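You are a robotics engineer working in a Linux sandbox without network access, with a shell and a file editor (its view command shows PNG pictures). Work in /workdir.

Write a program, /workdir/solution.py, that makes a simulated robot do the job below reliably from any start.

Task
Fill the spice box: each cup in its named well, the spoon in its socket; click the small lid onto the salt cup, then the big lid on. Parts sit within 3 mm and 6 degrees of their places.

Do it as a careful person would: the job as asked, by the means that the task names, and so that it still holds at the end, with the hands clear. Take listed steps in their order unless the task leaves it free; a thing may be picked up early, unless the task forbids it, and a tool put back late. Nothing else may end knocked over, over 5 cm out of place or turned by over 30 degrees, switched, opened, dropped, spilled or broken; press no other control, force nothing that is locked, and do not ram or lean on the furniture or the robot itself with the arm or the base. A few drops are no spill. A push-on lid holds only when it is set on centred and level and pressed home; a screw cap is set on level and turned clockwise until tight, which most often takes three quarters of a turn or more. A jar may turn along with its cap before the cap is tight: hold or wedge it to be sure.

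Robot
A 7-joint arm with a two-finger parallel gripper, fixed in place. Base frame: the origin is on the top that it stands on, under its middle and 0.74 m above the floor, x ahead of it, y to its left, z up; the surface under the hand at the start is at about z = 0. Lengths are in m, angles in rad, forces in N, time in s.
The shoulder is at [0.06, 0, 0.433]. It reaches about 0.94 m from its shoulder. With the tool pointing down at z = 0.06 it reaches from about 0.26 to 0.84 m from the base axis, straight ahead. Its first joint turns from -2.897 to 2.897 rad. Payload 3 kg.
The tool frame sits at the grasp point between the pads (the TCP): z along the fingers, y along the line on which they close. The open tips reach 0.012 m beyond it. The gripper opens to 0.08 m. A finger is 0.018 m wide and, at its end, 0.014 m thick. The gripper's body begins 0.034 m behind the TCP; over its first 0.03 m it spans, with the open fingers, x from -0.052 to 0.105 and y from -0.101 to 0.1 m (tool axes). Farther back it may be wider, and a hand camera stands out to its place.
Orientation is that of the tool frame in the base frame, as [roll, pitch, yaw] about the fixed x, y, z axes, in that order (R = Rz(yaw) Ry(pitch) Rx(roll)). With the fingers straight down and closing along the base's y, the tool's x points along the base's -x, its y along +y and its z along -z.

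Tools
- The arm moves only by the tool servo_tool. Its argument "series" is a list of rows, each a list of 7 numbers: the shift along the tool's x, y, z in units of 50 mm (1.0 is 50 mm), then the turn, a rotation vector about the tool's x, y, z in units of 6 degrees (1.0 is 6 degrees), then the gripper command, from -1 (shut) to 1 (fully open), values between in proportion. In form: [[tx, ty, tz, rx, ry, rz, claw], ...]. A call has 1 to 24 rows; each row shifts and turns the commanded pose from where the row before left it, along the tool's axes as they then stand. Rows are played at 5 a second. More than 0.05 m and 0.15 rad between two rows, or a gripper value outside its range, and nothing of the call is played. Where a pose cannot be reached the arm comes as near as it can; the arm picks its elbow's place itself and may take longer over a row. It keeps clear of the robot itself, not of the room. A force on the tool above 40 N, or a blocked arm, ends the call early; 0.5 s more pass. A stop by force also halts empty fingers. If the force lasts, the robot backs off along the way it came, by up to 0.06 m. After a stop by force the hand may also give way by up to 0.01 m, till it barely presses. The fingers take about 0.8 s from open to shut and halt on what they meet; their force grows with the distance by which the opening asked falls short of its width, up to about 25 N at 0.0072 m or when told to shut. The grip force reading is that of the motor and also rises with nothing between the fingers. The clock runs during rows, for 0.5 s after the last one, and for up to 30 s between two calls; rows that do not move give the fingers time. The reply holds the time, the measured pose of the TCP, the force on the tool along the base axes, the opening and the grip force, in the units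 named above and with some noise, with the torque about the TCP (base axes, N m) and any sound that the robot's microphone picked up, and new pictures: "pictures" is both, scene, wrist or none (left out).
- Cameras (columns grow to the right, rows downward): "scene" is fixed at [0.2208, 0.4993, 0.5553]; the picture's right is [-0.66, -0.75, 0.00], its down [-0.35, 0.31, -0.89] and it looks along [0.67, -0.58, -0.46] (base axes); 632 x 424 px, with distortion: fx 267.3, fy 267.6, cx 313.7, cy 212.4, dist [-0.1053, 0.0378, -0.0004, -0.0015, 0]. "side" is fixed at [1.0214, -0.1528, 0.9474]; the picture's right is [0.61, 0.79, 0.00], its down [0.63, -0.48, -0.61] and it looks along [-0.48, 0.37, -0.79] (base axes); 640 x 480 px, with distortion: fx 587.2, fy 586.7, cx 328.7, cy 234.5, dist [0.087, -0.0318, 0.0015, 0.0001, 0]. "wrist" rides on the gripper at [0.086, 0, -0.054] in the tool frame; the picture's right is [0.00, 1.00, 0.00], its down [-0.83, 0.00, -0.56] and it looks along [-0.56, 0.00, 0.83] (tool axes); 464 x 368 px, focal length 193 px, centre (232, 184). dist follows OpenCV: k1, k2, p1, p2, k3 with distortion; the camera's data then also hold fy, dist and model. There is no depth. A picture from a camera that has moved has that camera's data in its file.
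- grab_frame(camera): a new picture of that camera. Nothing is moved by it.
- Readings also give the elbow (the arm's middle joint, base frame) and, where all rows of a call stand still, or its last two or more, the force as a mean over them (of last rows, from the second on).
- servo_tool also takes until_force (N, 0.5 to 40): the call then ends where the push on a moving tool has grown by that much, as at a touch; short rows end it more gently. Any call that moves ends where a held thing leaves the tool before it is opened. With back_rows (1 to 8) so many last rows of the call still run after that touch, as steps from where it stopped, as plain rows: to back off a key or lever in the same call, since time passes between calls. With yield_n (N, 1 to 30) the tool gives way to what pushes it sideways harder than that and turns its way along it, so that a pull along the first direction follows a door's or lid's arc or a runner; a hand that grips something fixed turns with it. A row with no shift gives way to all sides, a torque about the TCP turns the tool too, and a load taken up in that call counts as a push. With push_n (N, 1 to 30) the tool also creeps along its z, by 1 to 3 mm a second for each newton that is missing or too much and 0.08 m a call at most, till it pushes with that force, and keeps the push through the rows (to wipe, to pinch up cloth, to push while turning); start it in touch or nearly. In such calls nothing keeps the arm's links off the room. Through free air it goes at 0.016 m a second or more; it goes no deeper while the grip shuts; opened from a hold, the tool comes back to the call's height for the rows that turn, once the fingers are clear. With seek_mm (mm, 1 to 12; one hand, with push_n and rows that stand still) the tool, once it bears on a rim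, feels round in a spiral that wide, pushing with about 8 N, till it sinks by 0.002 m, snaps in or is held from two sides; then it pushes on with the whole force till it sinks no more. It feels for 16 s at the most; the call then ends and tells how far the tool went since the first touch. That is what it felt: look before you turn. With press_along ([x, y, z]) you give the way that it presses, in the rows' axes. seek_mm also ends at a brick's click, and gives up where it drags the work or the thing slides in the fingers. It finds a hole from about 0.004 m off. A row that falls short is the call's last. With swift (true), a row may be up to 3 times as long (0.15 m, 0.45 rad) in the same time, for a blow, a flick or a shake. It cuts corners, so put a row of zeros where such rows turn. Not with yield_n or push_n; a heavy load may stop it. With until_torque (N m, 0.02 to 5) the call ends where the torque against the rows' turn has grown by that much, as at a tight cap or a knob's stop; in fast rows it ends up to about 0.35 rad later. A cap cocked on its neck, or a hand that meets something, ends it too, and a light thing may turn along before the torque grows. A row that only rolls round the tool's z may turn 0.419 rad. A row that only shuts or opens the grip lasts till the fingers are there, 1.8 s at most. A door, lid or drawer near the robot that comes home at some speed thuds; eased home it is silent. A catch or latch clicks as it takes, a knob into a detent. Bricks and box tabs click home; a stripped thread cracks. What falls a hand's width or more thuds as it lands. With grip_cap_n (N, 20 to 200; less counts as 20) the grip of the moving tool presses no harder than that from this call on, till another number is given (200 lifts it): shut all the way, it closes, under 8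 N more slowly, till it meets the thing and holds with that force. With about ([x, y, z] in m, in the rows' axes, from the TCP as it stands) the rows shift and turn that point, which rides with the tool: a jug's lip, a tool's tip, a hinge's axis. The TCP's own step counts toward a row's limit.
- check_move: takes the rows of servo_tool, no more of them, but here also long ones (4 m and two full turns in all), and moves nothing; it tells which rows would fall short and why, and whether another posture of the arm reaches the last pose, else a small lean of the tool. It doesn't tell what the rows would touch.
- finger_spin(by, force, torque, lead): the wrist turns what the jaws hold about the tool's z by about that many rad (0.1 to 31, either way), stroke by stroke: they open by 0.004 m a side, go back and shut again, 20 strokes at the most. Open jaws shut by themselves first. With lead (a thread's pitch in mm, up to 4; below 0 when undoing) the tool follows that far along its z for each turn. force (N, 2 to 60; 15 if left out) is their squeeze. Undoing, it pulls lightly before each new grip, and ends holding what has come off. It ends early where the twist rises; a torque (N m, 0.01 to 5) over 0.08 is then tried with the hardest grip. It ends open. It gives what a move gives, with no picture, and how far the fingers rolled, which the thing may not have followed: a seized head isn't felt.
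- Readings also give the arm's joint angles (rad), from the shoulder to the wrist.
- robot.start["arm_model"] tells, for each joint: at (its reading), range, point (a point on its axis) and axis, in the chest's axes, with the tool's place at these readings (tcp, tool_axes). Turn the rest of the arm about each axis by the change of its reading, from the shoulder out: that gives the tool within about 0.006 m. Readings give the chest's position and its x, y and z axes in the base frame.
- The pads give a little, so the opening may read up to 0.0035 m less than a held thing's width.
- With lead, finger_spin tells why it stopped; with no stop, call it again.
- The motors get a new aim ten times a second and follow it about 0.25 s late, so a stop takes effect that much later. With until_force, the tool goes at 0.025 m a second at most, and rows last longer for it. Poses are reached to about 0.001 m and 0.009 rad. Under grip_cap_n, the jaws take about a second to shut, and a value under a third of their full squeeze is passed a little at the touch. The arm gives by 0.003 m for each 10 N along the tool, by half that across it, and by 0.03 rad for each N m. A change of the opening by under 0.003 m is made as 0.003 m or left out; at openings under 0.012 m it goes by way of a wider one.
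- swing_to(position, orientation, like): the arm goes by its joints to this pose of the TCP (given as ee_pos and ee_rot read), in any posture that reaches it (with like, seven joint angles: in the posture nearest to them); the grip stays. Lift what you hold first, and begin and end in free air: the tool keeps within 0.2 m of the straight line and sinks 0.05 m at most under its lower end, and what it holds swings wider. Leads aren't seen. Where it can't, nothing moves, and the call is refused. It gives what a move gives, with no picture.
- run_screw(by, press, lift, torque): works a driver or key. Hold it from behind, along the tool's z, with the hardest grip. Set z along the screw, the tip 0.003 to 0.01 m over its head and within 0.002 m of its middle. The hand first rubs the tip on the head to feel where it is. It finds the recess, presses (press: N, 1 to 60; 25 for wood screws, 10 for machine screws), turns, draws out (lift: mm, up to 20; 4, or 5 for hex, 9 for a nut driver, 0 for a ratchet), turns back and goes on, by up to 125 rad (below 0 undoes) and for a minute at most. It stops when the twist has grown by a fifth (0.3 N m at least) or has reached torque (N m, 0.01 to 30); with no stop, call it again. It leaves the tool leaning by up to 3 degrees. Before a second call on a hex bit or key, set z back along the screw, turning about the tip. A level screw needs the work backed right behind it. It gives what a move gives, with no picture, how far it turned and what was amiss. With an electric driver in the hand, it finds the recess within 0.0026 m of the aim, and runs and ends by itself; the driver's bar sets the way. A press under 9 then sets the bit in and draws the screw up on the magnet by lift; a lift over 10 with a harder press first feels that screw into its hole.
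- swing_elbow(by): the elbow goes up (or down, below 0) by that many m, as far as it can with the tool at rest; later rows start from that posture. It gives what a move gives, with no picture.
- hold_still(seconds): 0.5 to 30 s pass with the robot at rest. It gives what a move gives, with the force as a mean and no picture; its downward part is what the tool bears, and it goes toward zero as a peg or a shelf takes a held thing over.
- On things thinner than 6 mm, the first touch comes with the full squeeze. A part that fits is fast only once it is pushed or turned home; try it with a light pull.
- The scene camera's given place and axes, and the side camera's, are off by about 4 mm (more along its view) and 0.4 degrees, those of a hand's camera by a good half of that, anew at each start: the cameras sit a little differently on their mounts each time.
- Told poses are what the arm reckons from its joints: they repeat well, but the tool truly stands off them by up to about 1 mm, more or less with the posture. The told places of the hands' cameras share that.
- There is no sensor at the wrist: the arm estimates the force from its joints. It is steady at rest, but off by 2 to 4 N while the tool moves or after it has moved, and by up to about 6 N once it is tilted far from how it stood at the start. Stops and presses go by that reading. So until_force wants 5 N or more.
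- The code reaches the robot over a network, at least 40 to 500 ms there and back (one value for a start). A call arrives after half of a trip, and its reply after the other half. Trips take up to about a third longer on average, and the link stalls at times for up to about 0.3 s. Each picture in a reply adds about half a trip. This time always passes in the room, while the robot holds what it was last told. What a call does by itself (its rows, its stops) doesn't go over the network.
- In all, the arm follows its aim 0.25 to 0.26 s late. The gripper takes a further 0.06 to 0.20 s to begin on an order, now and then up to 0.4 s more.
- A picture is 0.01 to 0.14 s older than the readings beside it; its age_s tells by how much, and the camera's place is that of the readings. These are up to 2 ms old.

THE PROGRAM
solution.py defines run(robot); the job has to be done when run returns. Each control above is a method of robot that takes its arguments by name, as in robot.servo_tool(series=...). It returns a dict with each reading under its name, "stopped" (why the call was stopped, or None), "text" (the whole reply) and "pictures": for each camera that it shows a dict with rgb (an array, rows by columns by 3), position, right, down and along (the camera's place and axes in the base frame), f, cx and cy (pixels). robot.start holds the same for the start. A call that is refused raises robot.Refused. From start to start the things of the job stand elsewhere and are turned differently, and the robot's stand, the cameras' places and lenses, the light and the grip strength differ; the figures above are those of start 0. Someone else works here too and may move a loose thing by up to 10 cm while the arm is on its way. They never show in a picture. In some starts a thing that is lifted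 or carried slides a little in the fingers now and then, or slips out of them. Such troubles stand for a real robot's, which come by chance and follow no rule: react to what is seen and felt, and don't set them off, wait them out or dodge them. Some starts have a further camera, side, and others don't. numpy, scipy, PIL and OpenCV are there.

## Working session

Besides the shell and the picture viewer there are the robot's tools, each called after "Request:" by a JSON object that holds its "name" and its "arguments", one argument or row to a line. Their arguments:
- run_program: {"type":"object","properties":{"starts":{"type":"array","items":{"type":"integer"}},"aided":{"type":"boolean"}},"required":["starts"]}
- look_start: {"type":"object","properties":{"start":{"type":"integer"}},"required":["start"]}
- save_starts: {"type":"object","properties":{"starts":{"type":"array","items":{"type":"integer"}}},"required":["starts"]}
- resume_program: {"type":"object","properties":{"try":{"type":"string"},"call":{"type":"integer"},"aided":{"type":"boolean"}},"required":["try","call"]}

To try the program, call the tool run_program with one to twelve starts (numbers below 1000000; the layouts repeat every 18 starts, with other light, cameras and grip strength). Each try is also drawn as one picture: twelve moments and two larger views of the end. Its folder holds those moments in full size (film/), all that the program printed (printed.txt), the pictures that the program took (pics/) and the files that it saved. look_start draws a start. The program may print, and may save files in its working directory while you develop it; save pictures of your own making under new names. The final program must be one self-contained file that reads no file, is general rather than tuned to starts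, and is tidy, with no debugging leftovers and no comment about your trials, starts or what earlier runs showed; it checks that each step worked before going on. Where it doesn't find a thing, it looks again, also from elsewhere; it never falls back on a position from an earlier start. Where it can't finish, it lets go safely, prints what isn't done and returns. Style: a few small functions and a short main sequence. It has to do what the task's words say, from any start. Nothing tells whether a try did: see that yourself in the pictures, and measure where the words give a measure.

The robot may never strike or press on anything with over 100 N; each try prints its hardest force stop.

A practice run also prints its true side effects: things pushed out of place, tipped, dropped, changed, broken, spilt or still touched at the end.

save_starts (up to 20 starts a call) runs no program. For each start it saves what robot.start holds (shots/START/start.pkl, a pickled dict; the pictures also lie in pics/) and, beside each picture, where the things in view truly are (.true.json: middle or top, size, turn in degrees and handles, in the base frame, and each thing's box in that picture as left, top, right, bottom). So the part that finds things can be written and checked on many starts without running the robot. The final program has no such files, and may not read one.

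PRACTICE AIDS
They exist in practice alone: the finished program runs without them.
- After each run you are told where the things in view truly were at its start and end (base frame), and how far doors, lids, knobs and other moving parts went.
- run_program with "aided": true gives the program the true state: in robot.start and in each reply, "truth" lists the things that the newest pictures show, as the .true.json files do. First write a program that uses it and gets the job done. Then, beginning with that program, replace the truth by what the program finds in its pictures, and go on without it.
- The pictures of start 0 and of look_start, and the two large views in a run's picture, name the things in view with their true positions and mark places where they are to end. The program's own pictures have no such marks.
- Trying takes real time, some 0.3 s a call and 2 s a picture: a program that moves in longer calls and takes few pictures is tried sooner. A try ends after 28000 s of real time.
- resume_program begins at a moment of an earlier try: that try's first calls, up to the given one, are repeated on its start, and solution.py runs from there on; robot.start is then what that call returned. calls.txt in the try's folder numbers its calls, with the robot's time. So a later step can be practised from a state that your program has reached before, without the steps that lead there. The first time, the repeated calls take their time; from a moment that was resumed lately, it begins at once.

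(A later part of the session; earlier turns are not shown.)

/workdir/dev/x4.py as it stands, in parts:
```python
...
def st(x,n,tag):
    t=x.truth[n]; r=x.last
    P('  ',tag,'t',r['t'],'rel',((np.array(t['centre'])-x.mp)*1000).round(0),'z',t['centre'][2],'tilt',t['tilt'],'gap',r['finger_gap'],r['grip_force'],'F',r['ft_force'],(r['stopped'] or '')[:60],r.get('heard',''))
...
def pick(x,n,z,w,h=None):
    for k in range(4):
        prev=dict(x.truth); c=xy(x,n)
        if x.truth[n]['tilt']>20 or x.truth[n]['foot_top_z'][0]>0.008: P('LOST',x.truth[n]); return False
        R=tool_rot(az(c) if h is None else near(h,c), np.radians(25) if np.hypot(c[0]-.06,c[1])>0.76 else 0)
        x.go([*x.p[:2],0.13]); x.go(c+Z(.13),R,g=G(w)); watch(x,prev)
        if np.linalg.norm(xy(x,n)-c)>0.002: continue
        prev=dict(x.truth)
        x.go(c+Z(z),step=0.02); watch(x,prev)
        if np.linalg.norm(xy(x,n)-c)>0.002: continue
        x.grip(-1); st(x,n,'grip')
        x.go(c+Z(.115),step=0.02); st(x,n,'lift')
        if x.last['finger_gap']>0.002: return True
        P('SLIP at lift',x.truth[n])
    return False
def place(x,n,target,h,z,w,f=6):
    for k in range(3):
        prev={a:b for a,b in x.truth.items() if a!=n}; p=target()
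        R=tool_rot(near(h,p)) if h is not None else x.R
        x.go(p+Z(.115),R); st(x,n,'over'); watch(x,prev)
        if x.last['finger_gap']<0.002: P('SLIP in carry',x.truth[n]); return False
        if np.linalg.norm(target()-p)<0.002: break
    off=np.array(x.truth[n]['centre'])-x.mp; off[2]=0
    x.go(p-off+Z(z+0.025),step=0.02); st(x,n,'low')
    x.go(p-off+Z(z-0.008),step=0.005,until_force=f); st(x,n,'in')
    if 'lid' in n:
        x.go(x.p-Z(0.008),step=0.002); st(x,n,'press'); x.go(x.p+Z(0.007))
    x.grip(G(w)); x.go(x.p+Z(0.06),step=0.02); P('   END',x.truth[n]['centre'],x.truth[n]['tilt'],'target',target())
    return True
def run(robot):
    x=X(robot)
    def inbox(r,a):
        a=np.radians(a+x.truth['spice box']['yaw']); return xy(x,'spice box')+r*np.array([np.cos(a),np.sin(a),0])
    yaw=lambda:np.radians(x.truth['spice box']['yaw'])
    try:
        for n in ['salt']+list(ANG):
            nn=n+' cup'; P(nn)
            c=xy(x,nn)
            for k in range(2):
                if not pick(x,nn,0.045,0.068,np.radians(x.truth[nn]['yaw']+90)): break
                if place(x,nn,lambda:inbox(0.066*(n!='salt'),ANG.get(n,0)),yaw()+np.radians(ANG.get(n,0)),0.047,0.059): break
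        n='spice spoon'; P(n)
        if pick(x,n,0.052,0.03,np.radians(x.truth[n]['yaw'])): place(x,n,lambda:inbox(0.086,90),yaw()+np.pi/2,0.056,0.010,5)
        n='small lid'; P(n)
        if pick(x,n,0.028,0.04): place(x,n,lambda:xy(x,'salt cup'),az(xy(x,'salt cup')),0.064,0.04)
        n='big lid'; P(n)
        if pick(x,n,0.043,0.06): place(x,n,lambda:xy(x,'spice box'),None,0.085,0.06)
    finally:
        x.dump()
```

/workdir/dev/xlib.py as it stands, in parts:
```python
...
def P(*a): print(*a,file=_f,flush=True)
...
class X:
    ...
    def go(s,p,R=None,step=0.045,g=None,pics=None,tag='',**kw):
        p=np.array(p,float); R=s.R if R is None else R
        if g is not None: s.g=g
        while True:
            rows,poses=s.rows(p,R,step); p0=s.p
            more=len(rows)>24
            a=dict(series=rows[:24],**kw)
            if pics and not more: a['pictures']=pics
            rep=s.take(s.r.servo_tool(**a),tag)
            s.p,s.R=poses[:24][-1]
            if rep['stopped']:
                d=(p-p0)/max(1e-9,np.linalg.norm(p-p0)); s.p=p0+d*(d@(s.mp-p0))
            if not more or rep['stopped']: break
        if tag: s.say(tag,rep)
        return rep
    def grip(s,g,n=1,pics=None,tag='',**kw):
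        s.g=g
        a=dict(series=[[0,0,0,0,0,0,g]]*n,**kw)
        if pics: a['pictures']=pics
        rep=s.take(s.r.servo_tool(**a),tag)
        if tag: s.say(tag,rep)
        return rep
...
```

```bash
cd /workdir/runs; d=$(ls -d */ | tail -4 | head -1); echo $d; cut -c1-170 $d/dbg.txt; for d in $(ls -d */ | tail -3); do echo $d; grep -E "MOVED|SLIP|LOST" $d/dbg.txt | cut -c1-200; done
```

```text
006_start10/
salt cup
   grip t 7.5 rel [ -1.   0. -19.] z 0.026 tilt 0 gap 0.0535 31.2 F [-0.1, 1.2, 1.2]  
   lift t 9.3 rel [  0.   5. -88.] z 0.026 tilt 0 gap 0.0542 0.0 F [0.2, 1.5, -0.3]  
   over t 10.3 rel [ -5.  -2. -89.] z 0.026 tilt 0 gap 0.0 21.3 F [0.0, 1.2, 0.0] stopped in row 1: the held thing left the tool; the commande 
SLIP in carry {'name': 'salt cup', 'centre': [0.334, -0.174, 0.026], 'size': [0.054, 0.054, 0.044], 'yaw': 45.0, 'tilt': 0, 'foot_top_z': [0.004, 0.048]}
   grip t 18.8 rel [ -5.  -5. -18.] z 0.026 tilt 0 gap 0.0534 31.0 F [0.2, 1.9, -0.7]  
   lift t 20.6 rel [ -5.  -6. -18.] z 0.096 tilt 0 gap 0.0534 31.1 F [-0.7, 0.5, -1.0]  
   over t 23.9 rel [  5.  -5. -19.] z 0.097 tilt 0 gap 0.0534 31.1 F [0.3, 1.0, -0.7]  
   low t 25.6 rel [  4.  -5. -18.] z 0.054 tilt 0 gap 0.0534 30.5 F [0.7, 0.9, -0.6]  
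   in t 28.0 rel [  4.  -5. -19.] z 0.021 tilt 0 gap 0.0534 30.8 F [-0.2, 0.8, -0.3]  
   END [0.672, -0.373, -0.718] 0 target [0.557 0.141 0.   ]
turmeric cup
   grip t 39.2 rel [-133.  226.  -19.] z 0.026 tilt 0 gap 0.0 24.1 F [-0.2, 1.0, 0.0]  
   lift t 41.0 rel [-133.  226.  -89.] z 0.026 tilt 0 gap 0.0 24.3 F [-0.4, 1.5, -0.2]  
SLIP at lift {'name': 'turmeric cup', 'centre': [0.387, 0.009, 0.026], 'size': [0.054, 0.054, 0.044], 'yaw': 45.0, 'tilt': 0, 'foot_top_z': [0.004, 0.048]}
   grip t 47.6 rel [-134.  227.  -19.] z 0.026 tilt 0 gap 0.0 23.9 F [1.0, 0.4, 0.7]  
   lift t 49.4 rel [-133.  226.  -90.] z 0.026 tilt 0 gap 0.0 24.1 F [-0.8, 1.3, -0.3]  
SLIP at lift {'name': 'turmeric cup', 'centre': [0.387, 0.009, 0.026], 'size': [0.054, 0.054, 0.044], 'yaw': 45.0, 'tilt': 0, 'foot_top_z': [0.004, 0.048]}
   grip t 56.2 rel [-133.  227.  -19.] z 0.026 tilt 0 gap 0.0 22.4 F [0.9, 1.5, 0.9]  
   lift t 58.0 rel [-134.  226.  -89.] z 0.026 tilt 0 gap 0.0 22.5 F [-0.3, 0.4, -0.7]  
SLIP at lift {'name': 'turmeric cup', 'centre': [0.387, 0.009, 0.026], 'size': [0.054, 0.054, 0.044], 'yaw': 45.0, 'tilt': 0, 'foot_top_z': [0.004, 0.048]}
   grip t 64.6 rel [-134.  227.  -19.] z 0.026 tilt 0 gap 0.0 24.5 F [0.1, 0.5, 0.9]  
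   lift t 66.3 rel [-134.  226.  -90.] z 0.026 tilt 0 gap 0.0 24.4 F [-0.6, 0.3, -0.8]  
SLIP at lift {'name': 'turmeric cup', 'centre': [0.387, 0.009, 0.026], 'size': [0.054, 0.054, 0.044], 'yaw': 45.0, 'tilt': 0, 'foot_top_z': [0.004, 0.048]}
mustard cup
   grip t 74.4 rel [   3. -130.  -19.] z 0.026 tilt 0 gap 0.0535 30.9 F [0.2, 0.5, 0.5]  
   lift t 76.2 rel [   3. -130.  -88.] z 0.026 tilt 0 gap 0.0535 31.0 F [-0.4, 1.4, -1.9]  
   over t 81.2 rel [-444.  126.  -90.] z 0.026 tilt 0 gap 0.0535 30.9 F [0.7, 1.9, -0.2]  
MOVED chilli cup [0.268, -0.111, 0.096] [0.721, -0.366, 0.098] 45.0 -164.0 t 81.2 tcp [ 0.7184 -0.3655  0.1164]
   low t 83.8 rel [-408.  260.  -77.] z 0.026 tilt 0 gap 0.0535 30.8 F [-0.1, 0.9, -0.9]  
   in t 85.5 rel [-406.  259.  -64.] z 0.026 tilt 0 gap 0.0535 31.2 F [0.6, 0.9, -0.2]  
   END [0.274, -0.239, 0.026] 0 target [0.5388 0.2044 0.    ]
lentils cup
   grip t 100.0 rel [-213. -207.  -66.] z 0.026 tilt 0 gap 0.0 24.7 F [0.1, 1.1, -0.6]  
   lift t 101.7 rel [-213. -208. -136.] z 0.026 tilt 0 gap 0.0 23.9 F [0.0, 1.4, -0.3]  
SLIP at lift {'name': 'lentils cup', 'centre': [0.327, -0.051, 0.026], 'size': [0.054, 0.054, 0.044], 'yaw': 45.0, 'tilt': 0, 'foot_top_z': [0.004, 0.048]}
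   grip t 108.4 rel [-213. -207.  -66.] z 0.026 tilt 0 gap 0.0 21.7 F [-0.5, 1.7, 0.7]  
   lift t 110.2 rel [-212. -208. -136.] z 0.026 tilt 0 gap 0.0 21.5 F [-0.5, 1.6, -0.5]  
SLIP at lift {'name': 'lentils cup', 'centre': [0.327, -0.051, 0.026], 'size': [0.054, 0.054, 0.044], 'yaw': 45.0, 'tilt': 0, 'foot_top_z': [0.004, 0.048]}
   grip t 116.8 rel [-213. -207.  -66.] z 0.026 tilt 0 gap 0.0 22.1 F [0.6, 1.7, 0.0]  
   lift t 118.5 rel [-212. -208. -136.] z 0.026 tilt 0 gap 0.0 22.0 F [-0.6, 2.7, 0.5]  
SLIP at lift {'name': 'lentils cup', 'centre': [0.327, -0.051, 0.026], 'size': [0.054, 0.054, 0.044], 'yaw': 45.0, 'tilt': 0, 'foot_top_z': [0.004, 0.048]}
   grip t 125.2 rel [-212. -207.  -66.] z 0.026 tilt 0 gap 0.0 14.9 F [-1.6, 1.1, -0.2]  
   lift t 126.9 rel [-213. -207. -136.] z 0.026 tilt 0 gap 0.0 15.4 F [0.3, 1.7, -0.2]  
SLIP at lift {'name': 'lentils cup', 'centre': [0.327, -0.051, 0.026], 'size': [0.054, 0.054, 0.044], 'yaw': 45.0, 'tilt': 0, 'foot_top_z': [0.004, 0.048]}
fennel cup
   grip t 138.0 rel [-234. -422. -151.] z 0.026 tilt 0 gap 0.0 24.1 F [-0.1, 1.3, 0.9]  
   lift t 140.4 rel [-240. -416. -152.] z 0.026 tilt 0 gap 0.0 23.8 F [-0.1, 1.8, -0.5] stopped in row 2: the arm was blocked; the commanded pose is 
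SLIP at lift {'name': 'fennel cup', 'centre': [0.207, -0.171, 0.026], 'size': [0.054, 0.054, 0.044], 'yaw': 45.0, 'tilt': 0, 'foot_top_z': [0.004, 0.048]}
   grip t 148.7 rel [-234. -419. -148.] z 0.026 tilt 0 gap 0.0 22.7 F [-0.2, 1.4, 0.2]  
   lift t 151.0 rel [-234. -419. -148.] z 0.026 tilt 0 gap 0.0 22.1 F [0.3, 1.1, 0.8] stopped in row 1: the arm was blocked (upper arm on somethin 
SLIP at lift {'name': 'fennel cup', 'centre': [0.207, -0.171, 0.026], 'size': [0.054, 0.054, 0.044], 'yaw': 45.0, 'tilt': 0, 'foot_top_z': [0.004, 0.048]}
   grip t 159.0 rel [-236. -419. -148.] z 0.026 tilt 0 gap 0.0 17.0 F [0.1, 1.7, 0.1]  
   lift t 161.3 rel [-236. -418. -149.] z 0.026 tilt 0 gap 0.0 17.5 F [0.4, 1.9, -0.3] stopped in row 2: the arm was blocked (upper arm on somethin 
SLIP at lift {'name': 'fennel cup', 'centre': [0.207, -0.171, 0.026], 'size': [0.054, 0.054, 0.044], 'yaw': 45.0, 'tilt': 0, 'foot_top_z': [0.004, 0.048]}
   grip t 168.8 rel [-236. -418. -148.] z 0.026 tilt 0 gap 0.0 24.4 F [-0.1, 2.0, -0.4]  
   lift t 170.8 rel [-237. -417. -148.] z 0.026 tilt 0 gap 0.0 24.5 F [0.2, 0.7, -0.4] stopped in row 2: the arm was blocked (upper arm on somethin 
SLIP at lift {'name': 'fennel cup', 'centre': [0.207, -0.171, 0.026], 'size': [0.054, 0.054, 0.044], 'yaw': 45.0, 'tilt': 0, 'foot_top_z': [0.004, 0.048]}
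chilli cup
LOST {'name': 'chilli cup', 'centre': [0.609, -0.702, -0.713], 'size': [0.054, 0.054, 0.044], 'yaw': 160.0, 'tilt': 90, 'foot_top_z': [-0.751, -0.675]}
cumin cup
   grip t 179.1 rel [ -48. -363. -147.] z 0.026 tilt 0 gap 0.0 23.4 F [0.8, 1.7, -0.2]  
   lift t 181.5 rel [ -49. -362. -147.] z 0.026 tilt 0 gap 0.0 23.2 F [-0.1, 1.9, -0.5] stopped in row 2: the arm was blocked (upper arm on somethin 
SLIP at lift {'name': 'cumin cup', 'centre': [0.395, -0.119, 0.026], 'size': [0.054, 0.054, 0.044], 'yaw': 45.0, 'tilt': 0, 'foot_top_z': [0.004, 0.048]}
   grip t 189.1 rel [ -50. -358. -145.] z 0.026 tilt 0 gap 0.0 24.3 F [0.0, 0.6, -0.8]  
   lift t 191.5 rel [ -58. -350. -146.] z 0.026 tilt 0 gap 0.0 23.7 F [-0.5, 2.1, -1.4] stopped in row 2: the arm was blocked (upper arm on somethin 
SLIP at lift {'name': 'cumin cup', 'centre': [0.395, -0.119, 0.026], 'size': [0.054, 0.054, 0.044], 'yaw': 45.0, 'tilt': 0, 'foot_top_z': [0.004, 0.048]}
   grip t 199.2 rel [ -45. -355. -145.] z 0.026 tilt 0 gap 0.0 23.6 F [0.0, 1.1, -0.4]  
   lift t 201.5 rel [ -44. -354. -145.] z 0.026 tilt 0 gap 0.0 23.8 F [-0.6, 1.2, 0.1] stopped in row 2: the arm was blocked; the commanded pose is 
SLIP at lift {'name': 'cumin cup', 'centre': [0.395, -0.119, 0.026], 'size': [0.054, 0.054, 0.044], 'yaw': 45.0, 'tilt': 0, 'foot_top_z': [0.004, 0.048]}
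   grip t 209.2 rel [ -44. -351. -144.] z 0.026 tilt 0 gap 0.0 24.1 F [-0.2, 1.0, 0.0]  
   lift t 211.9 rel [ -45. -352. -144.] z 0.026 tilt 0 gap 0.0 24.8 F [-0.6, 1.7, 0.0] stopped in row 1: the arm was blocked (upper arm on somethin 
SLIP at lift {'name': 'cumin cup', 'centre': [0.395, -0.119, 0.026], 'size': [0.054, 0.054, 0.044], 'yaw': 45.0, 'tilt': 0, 'foot_top_z': [0.004, 0.048]}
spice spoon
   grip t 220.2 rel [ 176. -333.  -66.] z 0.032 tilt 0 gap 0.0 24.2 F [0.0, 1.5, -0.4]  
   lift t 221.9 rel [ 176. -330. -129.] z 0.032 tilt 0 gap 0.0 24.4 F [0.1, 1.5, -0.2]  
SLIP at lift {'name': 'spice spoon', 'centre': [0.456, 0.011, 0.032], 'size': [0.02, 0.006, 0.055], 'yaw': 45.0, 'tilt': 0, 'foot_top_z': [0.004, 0.059]}
   grip t 228.0 rel [ 176. -334.  -66.] z 0.032 tilt 0 gap 0.0 24.2 F [-0.2, 0.8, -0.5]  
   lift t 229.8 rel [ 176. -329. -128.] z 0.032 tilt 0 gap 0.0 24.0 F [-0.2, 0.0, -0.5]  
SLIP at lift {'name': 'spice spoon', 'centre': [0.456, 0.011, 0.032], 'size': [0.02, 0.006, 0.055], 'yaw': 45.0, 'tilt': 0, 'foot_top_z': [0.004, 0.059]}
   grip t 235.7 rel [ 176. -334.  -66.] z 0.032 tilt 0 gap 0.0 25.1 F [-0.2, 1.0, 0.7]  
   lift t 237.5 rel [ 176. -330. -129.] z 0.032 tilt 0 gap 0.0 24.3 F [0.1, 1.0, -0.4]  
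SLIP at lift {'name': 'spice spoon', 'centre': [0.456, 0.011, 0.032], 'size': [0.02, 0.006, 0.055], 'yaw': 45.0, 'tilt': 0, 'foot_top_z': [0.004, 0.059]}
   grip t 243.3 rel [ 177. -333.  -66.] z 0.032 tilt 0 gap 0.0 24.1 F [-0.2, 1.8, -0.6]  
   lift t 245.0 rel [ 176. -330. -129.] z 0.032 tilt 0 gap 0.0 24.3 F [-0.1, 0.8, -0.7]  
SLIP at lift {'name': 'spice spoon', 'centre': [0.456, 0.011, 0.032], 'size': [0.02, 0.006, 0.055], 'yaw': 45.0, 'tilt': 0, 'foot_top_z': [0.004, 0.059]}
small lid
   grip t 252.2 rel [ 243. -413.  -60.] z 0.015 tilt 0 gap 0.0 23.7 F [0.4, 0.4, -0.3]  
   lift t 254.2 rel [ 242. -407. -146.] z 0.015 tilt 0 gap 0.0 23.9 F [-0.2, 1.4, -0.5]  
SLIP at lift {'name': 'small lid', 'centre': [0.456, -0.06, 0.015], 'size': [0.06, 0.06, 0.022], 'yaw': 45.0, 'tilt': 0, 'foot_top_z': [0.004, 0.026]}
   grip t 260.6 rel [ 243. -413.  -60.] z 0.015 tilt 0 gap 0.0 23.9 F [0.8, 1.0, -0.1]  
   lift t 262.6 rel [ 242. -407. -147.] z 0.015 tilt 0 gap 0.0 24.1 F [0.4, 1.3, -1.0]  
SLIP at lift {'name': 'small lid', 'centre': [0.456, -0.06, 0.015], 'size': [0.06, 0.06, 0.022], 'yaw': 45.0, 'tilt': 0, 'foot_top_z': [0.004, 0.026]}
   grip t 269.0 rel [ 243. -413.  -60.] z 0.015 tilt 0 gap 0.0 24.2 F [0.0, 0.2, 0.1]  
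   lift t 271.0 rel [ 242. -408. -146.] z 0.015 tilt 0 gap 0.0 24.4 F [0.6, 0.4, -0.8]  
SLIP at lift {'name': 'small lid', 'centre': [0.456, -0.06, 0.015], 'size': [0.06, 0.06, 0.022], 'yaw': 45.0, 'tilt': 0, 'foot_top_z': [0.004, 0.026]}
   grip t 277.7 rel [ 243. -413.  -60.] z 0.015 tilt 0 gap 0.0 24.5 F [0.1, 0.7, 0.0]  
   lift t 279.6 rel [ 242. -407. -147.] z 0.015 tilt 0 gap 0.0 23.8 F [-0.1, 0.4, -0.5]  
SLIP at lift {'name': 'small lid', 'centre': [0.456, -0.06, 0.015], 'size': [0.06, 0.06, 0.022], 'yaw': 45.0, 'tilt': 0, 'foot_top_z': [0.004, 0.026]}
big lid
   grip t 289.6 rel [227. 312. -39.] z 0.024 tilt 0 gap 0.0 24.5 F [1.0, 1.6, 0.4]  
   lift t 291.3 rel [ 227.  315. -111.] z 0.024 tilt 0 gap 0.0 24.0 F [1.0, 0.8, -0.4]  
SLIP at lift {'name': 'big lid', 'centre': [0.795, 0.31, 0.024], 'size': [0.214, 0.214, 0.049], 'yaw': 26.0, 'tilt': 0, 'foot_top_z': [0.0, 0.049]}
   grip t 297.9 rel [227. 312. -39.] z 0.024 tilt 0 gap 0.0 24.2 F [1.4, 1.4, 0.1]  
   lift t 299.7 rel [ 227.  315. -111.] z 0.024 tilt 0 gap 0.0 23.5 F [0.9, 1.8, -0.7]  
SLIP at lift {'name': 'big lid', 'centre': [0.795, 0.31, 0.024], 'size': [0.214, 0.214, 0.049], 'yaw': 26.0, 'tilt': 0, 'foot_top_z': [0.0, 0.049]}
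   grip t 306.3 rel [227. 311. -39.] z 0.024 tilt 0 gap 0.0 21.8 F [0.9, 1.2, 0.6]  
   lift t 308.1 rel [ 227.  316. -110.] z 0.024 tilt 0 gap 0.0 21.3 F [0.7, 1.5, -0.3]  
SLIP at lift {'name': 'big lid', 'centre': [0.795, 0.31, 0.024], 'size': [0.214, 0.214, 0.049], 'yaw': 26.0, 'tilt': 0, 'foot_top_z': [0.0, 0.049]}
   grip t 314.6 rel [227. 312. -38.] z 0.024 tilt 0 gap 0.0 22.4 F [1.1, 1.3, 1.2]  
   lift t 316.4 rel [ 227.  316. -110.] z 0.024 tilt 0 gap 0.0 22.6 F [1.8, 1.6, -0.4]  
SLIP at lift {'name': 'big lid', 'centre': [0.795, 0.31, 0.024], 'size': [0.214, 0.214, 0.049], 'yaw': 26.0, 'tilt': 0, 'foot_top_z': [0.0, 0.049]}
006_start5/
SLIP at lift {'name': 'salt cup', 'centre': [0.363, 0.106, 0.026], 'size': [0.054, 0.054, 0.044], 'yaw': 90.0, 'tilt': 0, 'foot_top_z': [0.004, 0.048]}
MOVED mustard cup [0.363, 0.025, 0.026] [0.35, 0.094, 0.027] 90.0 91.0 t 48.7 tcp [0.363  0.0257 0.0598]
SLIP at lift {'name': 'chilli cup', 'centre': [0.27, 0.122, 0.026], 'size': [0.054, 0.054, 0.044], 'yaw': 142.0, 'tilt': 0, 'foot_top_z': [0.004, 0.048]}
SLIP at lift {'name': 'chilli cup', 'centre': [0.263, 0.137, 0.026], 'size': [0.054, 0.054, 0.044], 'yaw': -133.0, 'tilt': 0, 'foot_top_z': [0.004, 0.048]}
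SLIP at lift {'name': 'spice spoon', 'centre': [0.315, 0.332, 0.032], 'size': [0.02, 0.006, 0.055], 'yaw': 35.0, 'tilt': 4, 'foot_top_z': [0.003, 0.06]}
SLIP at lift {'name': 'spice spoon', 'centre': [0.315, 0.333, 0.032], 'size': [0.02, 0.006, 0.055], 'yaw': 26.0, 'tilt': 5, 'foot_top_z': [0.003, 0.06]}
SLIP at lift {'name': 'spice spoon', 'centre': [0.315, 0.335, 0.032], 'size': [0.02, 0.006, 0.055], 'yaw': 29.0, 'tilt': 4, 'foot_top_z': [0.003, 0.06]}
SLIP at lift {'name': 'spice spoon', 'centre': [0.314, 0.337, 0.032], 'size': [0.02, 0.006, 0.055], 'yaw': 29.0, 'tilt': 4, 'foot_top_z': [0.003, 0.06]}
SLIP at lift {'name': 'small lid', 'centre': [0.365, 0.288, 0.015], 'size': [0.06, 0.06, 0.022], 'yaw': 87.0, 'tilt': 0, 'foot_top_z': [0.004, 0.026]}
SLIP at lift {'name': 'small lid', 'centre': [0.367, 0.289, 0.015], 'size': [0.06, 0.06, 0.022], 'yaw': 85.0, 'tilt': 0, 'foot_top_z': [0.004, 0.026]}
SLIP at lift {'name': 'small lid', 'centre': [0.369, 0.29, 0.015], 'size': [0.06, 0.06, 0.022], 'yaw': 82.0, 'tilt': 0, 'foot_top_z': [0.004, 0.026]}
SLIP at lift {'name': 'small lid', 'centre': [0.371, 0.29, 0.015], 'size': [0.06, 0.06, 0.022], 'yaw': 82.0, 'tilt': 0, 'foot_top_z': [0.004, 0.026]}
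SLIP at lift {'name': 'big lid', 'centre': [0.299, 0.779, 0.024], 'size': [0.214, 0.214, 0.049], 'yaw': 93.0, 'tilt': 0, 'foot_top_z': [0.0, 0.049]}
SLIP at lift {'name': 'big lid', 'centre': [0.315, 0.781, 0.024], 'size': [0.214, 0.214, 0.049], 'yaw': 94.0, 'tilt': 0, 'foot_top_z': [0.0, 0.049]}
006_start7/
MOVED cumin cup [0.178, -0.362, 0.026] [0.194, -0.287, 0.026] -2.0 1.0 t 113.6 tcp [ 0.1777 -0.3617  0.045 ]
006_start8/
```

```bash
cd /workdir/dev; python3 - <<'E'
s=open('xlib.py').read()
s=s.replace("""                d=(p-p0)/max(1e-9,np.linalg.norm(p-p0)); s.p=p0+d*(d@(s.mp-p0))
""","""                if 'line' in rep['stopped']:
                    d=(p-p0)/max(1e-9,np.linalg.norm(p-p0)); s.p=p0+d*(d@(s.mp-p0))
                else: s.p,s.R=s.mp,s.mR; P('STOP',rep['stopped'])
            elif np.linalg.norm(s.p-s.mp)>0.012: P('SHORT',s.p,s.mp,rep['text'].split('\\n')[-1]); s.p,s.R=s.mp,s.mR
""")
open('xlib.py','w').write(s)
s=open('x4.py').read()
s=s.replace("if x.last['finger_gap']>0.002: return True","x.grip(-1,2); st(x,n,'wait')\n        if x.last['finger_gap']>0.002 and x.last['grip_force']>5: return True")
s=s.replace("P('SLIP at lift',x.truth[n])","P('SLIP at lift',n,x.truth[n]['centre'],x.truth[n]['tilt'],c)")
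s=s.replace("P('SLIP in carry',x.truth[n])","P('SLIP in carry',n,x.truth[n]['centre'],x.truth[n]['tilt'])")
s=s.replace("x.go([*x.p[:2],0.13]); x.go","x.go([*x.p[:2],0.13]); x.go([*x.p[:2],0.13]); x.go")
s=s.replace("if pick(x,n,0.052,0.03,np.radians(x.truth[n]['yaw'])): place","for k in range(1):\n          if pick(x,n,0.052,0.03,np.radians(x.truth[n]['yaw'])): place")
open('x4.py','w').write(s)
E
cat xlib.py x4.py > ../solution.py
cat > ev.py <<'E'
import sys,re,glob,numpy as np
for d in sorted(glob.glob('/workdir/runs/%03d_*'%int(sys.argv[1]))):
    print(d.split('/')[-1]); cur=None; g=None
    for l in open(d+'/dbg.txt'):
        m=re.match(r'\s+(\w+) t ([\d.]+) rel \[(.*?)\] z ([\d.-]+) tilt (\d+) gap ([\d.]+) ([\d.]+)',l)
        if m:
            rel=np.array(m[3].split(),float); tag=m[1]
            if tag=='grip': g=rel; gf=float(m[7])
            elif tag in('lift','wait','over','low') and (abs(rel[2]-g[2])>2.5 or abs(np.hypot(*rel[:2])-np.hypot(*g[:2]))>2.5 or int(m[5])>1 or float(m[7])<gf*0.7):
                print('  ',cur,tag,'t',m[2],'rel',g,'->',rel,'tilt',m[5],'gap',m[6],m[7]); g=rel
        elif re.match('MOVED|SLIP|LOST|STOP|SHORT',l): print('  ',l.strip()[:150])
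        elif not l.startswith(' '): cur=l.strip()
E
```

```text
(no output)
```

Request:
{"name": "run_program", "arguments": {
  "starts": [5,10,23,25,26,28,33,22],
  "aided": true
}}

```text
start 5: the program ran to its end; ended at 231 s after 145 calls; force stops 0; side effects: none; picture: runs/007_start5/film.png
truly, at the start (base frame, m): spice box middle [0.254, 0.505, 0.027], turned 95.0 degrees; salt cup middle [0.363, 0.11, 0.026], turned 90.0 degrees; turmeric cup middle [0.267, 0.28, 0.026], turned 90.0 degrees; mustard cup middle [0.363, 0.025, 0.026], turned 90.0 degrees; lentils cup middle [0.267, 0.195, 0.026], turned 90.0 degrees; fennel cup middle [0.267, 0.025, 0.026], turned 90.0 degrees; chilli cup middle [0.267, 0.11, 0.026], turned 90.0 degrees; cumin cup middle [0.363, 0.195, 0.026], turned 90.0 degrees; spice spoon middle [0.315, 0.33, 0.032], turned 90.0 degrees; small lid middle [0.365, 0.28, 0.015], turned 90.0 degrees; big lid middle [0.285, 0.781, 0.024], turned 93.0 degrees; blue tray middle [0.315, 0.165, 0.014], turned 90.0 degrees
truly, at the end (base frame, m): spice box middle [0.255, 0.501, 0.027], turned 95.0 degrees; salt cup middle [0.255, 0.501, 0.028], turned -174.0 degrees; turmeric cup middle [0.25, 0.567, 0.028], turned -180.0 degrees; mustard cup middle [0.195, 0.53, 0.028], turned -116.0 degrees; lentils cup middle [0.201, 0.462, 0.028], turned 126.0 degrees; fennel cup middle [0.261, 0.433, 0.036], turned -179.0 degrees; chilli cup middle [0.316, 0.473, 0.028], turned -115.0 degrees; cumin cup middle [0.31, 0.539, 0.028], turned 125.0 degrees; spice spoon middle [0.17, 0.494, 0.034], turned -175.0 degrees; small lid middle [0.255, 0.501, 0.053], turned 116.0 degrees; big lid middle [0.255, 0.501,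 0.068], turned 93.0 degrees; blue tray middle [0.315, 0.165, 0.014], turned 90.0 degrees

start 10: the program ran to its end; ended at 245 s after 131 calls; force stops 0; side effects: none; picture: runs/007_start10/film.png
truly, at the start (base frame, m): spice box middle [0.557, 0.141, 0.027], turned 46.0 degrees; salt cup middle [0.334, -0.179, 0.026], turned 45.0 degrees; turmeric cup middle [0.387, 0.009, 0.026], turned 45.0 degrees; mustard cup middle [0.274, -0.239, 0.026], turned 45.0 degrees; lentils cup middle [0.327, -0.051, 0.026], turned 45.0 degrees; fennel cup middle [0.207, -0.171, 0.026], turned 45.0 degrees; chilli cup middle [0.267, -0.111, 0.026], turned 45.0 degrees; cumin cup middle [0.395, -0.119, 0.026], turned 45.0 degrees; spice spoon middle [0.456, 0.011, 0.032], turned 45.0 degrees; small lid middle [0.456, -0.06, 0.015], turned 45.0 degrees; big lid middle [0.795, 0.31, 0.024], turned 26.0 degrees; blue tray middle [0.339, -0.106, 0.014], turned 45.0 degrees
truly, at the end (base frame, m): spice box middle [0.557, 0.141, 0.027], turned 46.0 degrees; salt cup middle [0.558, 0.14, 0.028], turned 130.0 degrees; turmeric cup middle [0.603, 0.189, 0.028], turned 137.0 degrees; mustard cup middle [0.539, 0.206, 0.028], turned -163.0 degrees; lentils cup middle [0.492, 0.156, 0.028], turned 78.0 degrees; fennel cup middle [0.511, 0.093, 0.028], turned 136.0 degrees; chilli cup middle [0.575, 0.076, 0.028], turned -165.0 degrees; cumin cup middle [0.622, 0.125, 0.028], turned 76.0 degrees; spice spoon middle [0.495, 0.201, 0.034], turned -44.0 degrees; small lid middle [0.558, 0.14, 0.053], turned 69.0 degrees; big lid middle [0.557, 0.141, 0.068], turned 26.0 degrees; blue tray middle [0.339, -0.106, 0.014], turned 45.0 degrees

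start 23: the program ran to its end; ended at 228 s after 140 calls; force stops 0; side effects: none; picture: runs/007_start23/film.png
truly, at the start (base frame, m): spice box middle [0.254, 0.505, 0.027], turned 95.0 degrees; salt cup middle [0.363, 0.11, 0.026], turned 90.0 degrees; turmeric cup middle [0.267, 0.28, 0.026], turned 90.0 degrees; mustard cup middle [0.363, 0.025, 0.026], turned 90.0 degrees; lentils cup middle [0.267, 0.195, 0.026], turned 90.0 degrees; fennel cup middle [0.267, 0.025, 0.026], turned 90.0 degrees; chilli cup middle [0.267, 0.11, 0.026], turned 90.0 degrees; cumin cup middle [0.363, 0.195, 0.026], turned 90.0 degrees; spice spoon middle [0.315, 0.33, 0.032], turned 90.0 degrees; small lid middle [0.365, 0.28, 0.015], turned 90.0 degrees; big lid middle [0.285, 0.781, 0.024], turned 93.0 degrees; blue tray middle [0.315, 0.165, 0.014], turned 90.0 degrees
truly, at the end (base frame, m): spice box middle [0.254, 0.505, 0.027], turned 95.0 degrees; salt cup middle [0.254, 0.505, 0.028], turned -175.0 degrees; turmeric cup middle [0.248, 0.571, 0.028], turned -178.0 degrees; mustard cup middle [0.193, 0.534, 0.028], turned -119.0 degrees; lentils cup middle [0.199, 0.466, 0.028], turned 128.0 degrees; fennel cup middle [0.267, 0.025, 0.026], turned 90.0 degrees; chilli cup middle [0.315, 0.478, 0.028], turned -115.0 degrees; cumin cup middle [0.309, 0.543, 0.028], turned 125.0 degrees; spice spoon middle [0.169, 0.498, 0.034], turned -175.0 degrees; small lid middle [0.254, 0.505, 0.053], turned 117.0 degrees; big lid middle [0.254, 0.505, 0.068], turned 95.0 degrees; blue tray middle [0.315, 0.165, 0.014], turned 90.0 degrees

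start 25: the program ran to its end; ended at 202 s after 124 calls; force stops 0; side effects: none; picture: runs/007_start25/film.png
truly, at the start (base frame, m): spice box middle [0.505, -0.258, 0.027], turned -1.0 degrees; salt cup middle [0.093, -0.358, 0.026], turned -2.0 degrees; turmeric cup middle [0.267, -0.269, 0.026], turned -2.0 degrees; mustard cup middle [0.008, -0.355, 0.026], turned -2.0 degrees; lentils cup middle [0.182, -0.266, 0.026], turned -2.0 degrees; fennel cup middle [0.012, -0.259, 0.026], turned -2.0 degrees; chilli cup middle [0.097, -0.262, 0.026], turned -2.0 degrees; cumin cup middle [0.178, -0.362, 0.026], turned -2.0 degrees; spice spoon middle [0.315, -0.319, 0.032], turned -2.0 degrees; small lid middle [0.263, -0.367, 0.015], turned -2.0 degrees; big lid middle [0.77, -0.272, 0.024], turned -9.0 degrees; blue tray middle [0.15, -0.312, 0.014], turned -2.0 degrees
truly, at the end (base frame, m): spice box middle [0.505, -0.258, 0.027], turned -2.0 degrees; salt cup middle [0.506, -0.257, 0.028], turned 88.0 degrees; turmeric cup middle [0.572, -0.259, 0.028], turned 88.0 degrees; mustard cup middle [0.54, -0.201, 0.028], turned 150.0 degrees; lentils cup middle [0.474, -0.199, 0.028], turned 28.0 degrees; fennel cup middle [0.439, -0.256, 0.028], turned 88.0 degrees; chilli cup middle [0.47, -0.314, 0.028], turned 149.0 degrees; cumin cup middle [0.538, -0.316, 0.028], turned 28.0 degrees; spice spoon middle [0.507, -0.172, 0.034], turned -91.0 degrees; small lid middle [0.506, -0.257, 0.053], turned 29.0 degrees; big lid middle [0.505, -0.258, 0.068], turned -9.0 degrees; blue tray middle [0.15, -0.312, 0.014], turned -2.0 degrees

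start 26: the program ran to its end; ended at 230 s after 124 calls; force stops 0; side effects: none; picture: runs/007_start26/film.png
truly, at the start (base frame, m): spice box middle [0.563, 0.141, 0.027], turned 41.0 degrees; salt cup middle [0.334, -0.179, 0.026], turned 45.0 degrees; turmeric cup middle [0.387, 0.009, 0.026], turned 45.0 degrees; mustard cup middle [0.274, -0.239, 0.026], turned 45.0 degrees; lentils cup middle [0.327, -0.051, 0.026], turned 45.0 degrees; fennel cup middle [0.207, -0.171, 0.026], turned 45.0 degrees; chilli cup middle [0.267, -0.111, 0.026], turned 45.0 degrees; cumin cup middle [0.395, -0.119, 0.026], turned 45.0 degrees; spice spoon middle [0.456, 0.011, 0.032], turned 45.0 degrees; small lid middle [0.456, -0.06, 0.015], turned 45.0 degrees; big lid middle [0.73, 0.324, 0.024], turned 47.0 degrees; blue tray middle [0.339, -0.106, 0.014], turned 45.0 degrees
truly, at the end (base frame, m): spice box middle [0.562, 0.142, 0.027], turned 41.0 degrees; salt cup middle [0.562, 0.142, 0.028], turned 131.0 degrees; turmeric cup middle [0.612, 0.186, 0.028], turned 131.0 degrees; mustard cup middle [0.55, 0.208, 0.028], turned -167.0 degrees; lentils cup middle [0.498, 0.163, 0.028], turned 73.0 degrees; fennel cup middle [0.512, 0.099, 0.028], turned 131.0 degrees; chilli cup middle [0.574, 0.076, 0.028], turned -170.0 degrees; cumin cup middle [0.625, 0.12, 0.028], turned 71.0 degrees; spice spoon middle [0.505, 0.207, 0.034], turned 131.0 degrees; small lid middle [0.562, 0.142, 0.053], turned 69.0 degrees; big lid middle [0.562, 0.142, 0.068], turned 47.0 degrees; blue tray middle [0.339, -0.106, 0.014], turned 45.0 degrees

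start 28: the program ran to its end; ended at 252 s after 135 calls; force stops 0; side effects: none; picture: runs/007_start28/film.png
truly, at the start (base frame, m): spice box middle [0.557, 0.141, 0.027], turned 46.0 degrees; salt cup middle [0.334, -0.179, 0.026], turned 45.0 degrees; turmeric cup middle [0.387, 0.009, 0.026], turned 45.0 degrees; mustard cup middle [0.274, -0.239, 0.026], turned 45.0 degrees; lentils cup middle [0.327, -0.051, 0.026], turned 45.0 degrees; fennel cup middle [0.207, -0.171, 0.026], turned 45.0 degrees; chilli cup middle [0.267, -0.111, 0.026], turned 45.0 degrees; cumin cup middle [0.395, -0.119, 0.026], turned 45.0 degrees; spice spoon middle [0.456, 0.011, 0.032], turned 45.0 degrees; small lid middle [0.456, -0.06, 0.015], turned 45.0 degrees; big lid middle [0.795, 0.31, 0.024], turned 26.0 degrees; blue tray middle [0.339, -0.106, 0.014], turned 45.0 degrees
truly, at the end (base frame, m): spice box middle [0.557, 0.14, 0.027], turned 46.0 degrees; salt cup middle [0.557, 0.139, 0.028], turned 150.0 degrees; turmeric cup middle [0.604, 0.187, 0.028], turned 134.0 degrees; mustard cup middle [0.539, 0.204, 0.028], turned -164.0 degrees; lentils cup middle [0.492, 0.155, 0.028], turned 81.0 degrees; fennel cup middle [0.511, 0.092, 0.028], turned 136.0 degrees; chilli cup middle [0.575, 0.076, 0.028], turned -164.0 degrees; cumin cup middle [0.622, 0.123, 0.028], turned 76.0 degrees; spice spoon middle [0.495, 0.199, 0.034], turned -44.0 degrees; small lid middle [0.557, 0.139, 0.053], turned 64.0 degrees; big lid middle [0.557, 0.14, 0.068], turned 27.0 degrees; blue tray middle [0.339, -0.106, 0.014], turned 45.0 degrees

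start 33: the program ran to its end; ended at 213 s after 141 calls; force stops 2, the hardest at 40 N; side effects: none; picture: runs/007_start33/film.png
truly, at the start (base frame, m): spice box middle [0.26, 0.492, 0.027], turned 91.0 degrees; salt cup middle [0.363, 0.11, 0.026], turned 90.0 degrees; turmeric cup middle [0.267, 0.28, 0.026], turned 90.0 degrees; mustard cup middle [0.363, 0.025, 0.026], turned 90.0 degrees; lentils cup middle [0.267, 0.195, 0.026], turned 90.0 degrees; fennel cup middle [0.267, 0.025, 0.026], turned 90.0 degrees; chilli cup middle [0.267, 0.11, 0.026], turned 90.0 degrees; cumin cup middle [0.363, 0.195, 0.026], turned 90.0 degrees; spice spoon middle [0.315, 0.33, 0.032], turned 90.0 degrees; small lid middle [0.365, 0.28, 0.015], turned 90.0 degrees; big lid middle [0.289, 0.76, 0.024], turned 106.0 degrees; blue tray middle [0.315, 0.165, 0.014], turned 90.0 degrees
truly, at the end (base frame, m): spice box middle [0.26, 0.492, 0.027], turned 91.0 degrees; salt cup middle [0.261, 0.493, 0.028], turned -179.0 degrees; turmeric cup middle [0.26, 0.559, 0.028], turned -179.0 degrees; mustard cup middle [0.202, 0.524, 0.028], turned -119.0 degrees; lentils cup middle [0.203, 0.458, 0.028], turned 121.0 degrees; fennel cup middle [0.261, 0.425, 0.028], turned -179.0 degrees; chilli cup middle [0.301, 0.143, 0.026], turned 165.0 degrees; cumin cup middle [0.319, 0.46, 0.028], turned 127.0 degrees; spice spoon middle [0.202, 0.46, 0.042], turned 149.0 degrees; small lid middle [0.277, 0.455, 0.061], turned 104.0 degrees; big lid middle [0.289, 0.76, 0.024], turned 106.0 degrees

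start 22: the program ran to its end; ended at 213 s after 140 calls; force stops 0; side effects: none; picture: runs/007_start22/film.png
truly, at the start (base frame, m): spice box middle [0.244, 0.29, 0.027], turned 87.0 degrees; salt cup middle [0.359, -0.106, 0.026], turned 87.0 degrees; turmeric cup middle [0.273, 0.069, 0.026], turned 87.0 degrees; mustard cup middle [0.354, -0.191, 0.026], turned 87.0 degrees; lentils cup middle [0.268, -0.015, 0.026], turned 87.0 degrees; fennel cup middle [0.258, -0.185, 0.026], turned 87.0 degrees; chilli cup middle [0.263, -0.1, 0.026], turned 87.0 degrees; cumin cup middle [0.364, -0.021, 0.026], turned 87.0 degrees; spice spoon middle [0.324, 0.117, 0.032], turned 87.0 degrees; small lid middle [0.371, 0.064, 0.015], turned 87.0 degrees; big lid middle [0.301, 0.581, 0.024], turned 64.0 degrees; blue tray middle [0.314, -0.048, 0.014], turned 87.0 degrees
truly, at the end (base frame, m): spice box middle [0.244, 0.29, 0.027], turned 87.0 degrees; salt cup middle [0.244, 0.289, 0.028], turned 177.0 degrees; turmeric cup middle [0.247, 0.357, 0.028], turned 178.0 degrees; mustard cup middle [0.188, 0.327, 0.028], turned -124.0 degrees; lentils cup middle [0.268, -0.015, 0.026], turned 87.0 degrees; fennel cup middle [0.24, 0.223, 0.028], turned 172.0 degrees; chilli cup middle [0.3, 0.253, 0.028], turned -126.0 degrees; cumin cup middle [0.303, 0.32, 0.028], turned 117.0 degrees; spice spoon middle [0.159, 0.295, 0.034], turned 177.0 degrees; small lid middle [0.244, 0.289, 0.053], turned 133.0 degrees; big lid middle [0.244, 0.29, 0.068], turned 64.0 degrees; blue tray middle [0.314, -0.048, 0.014], turned 87.0 degrees
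```

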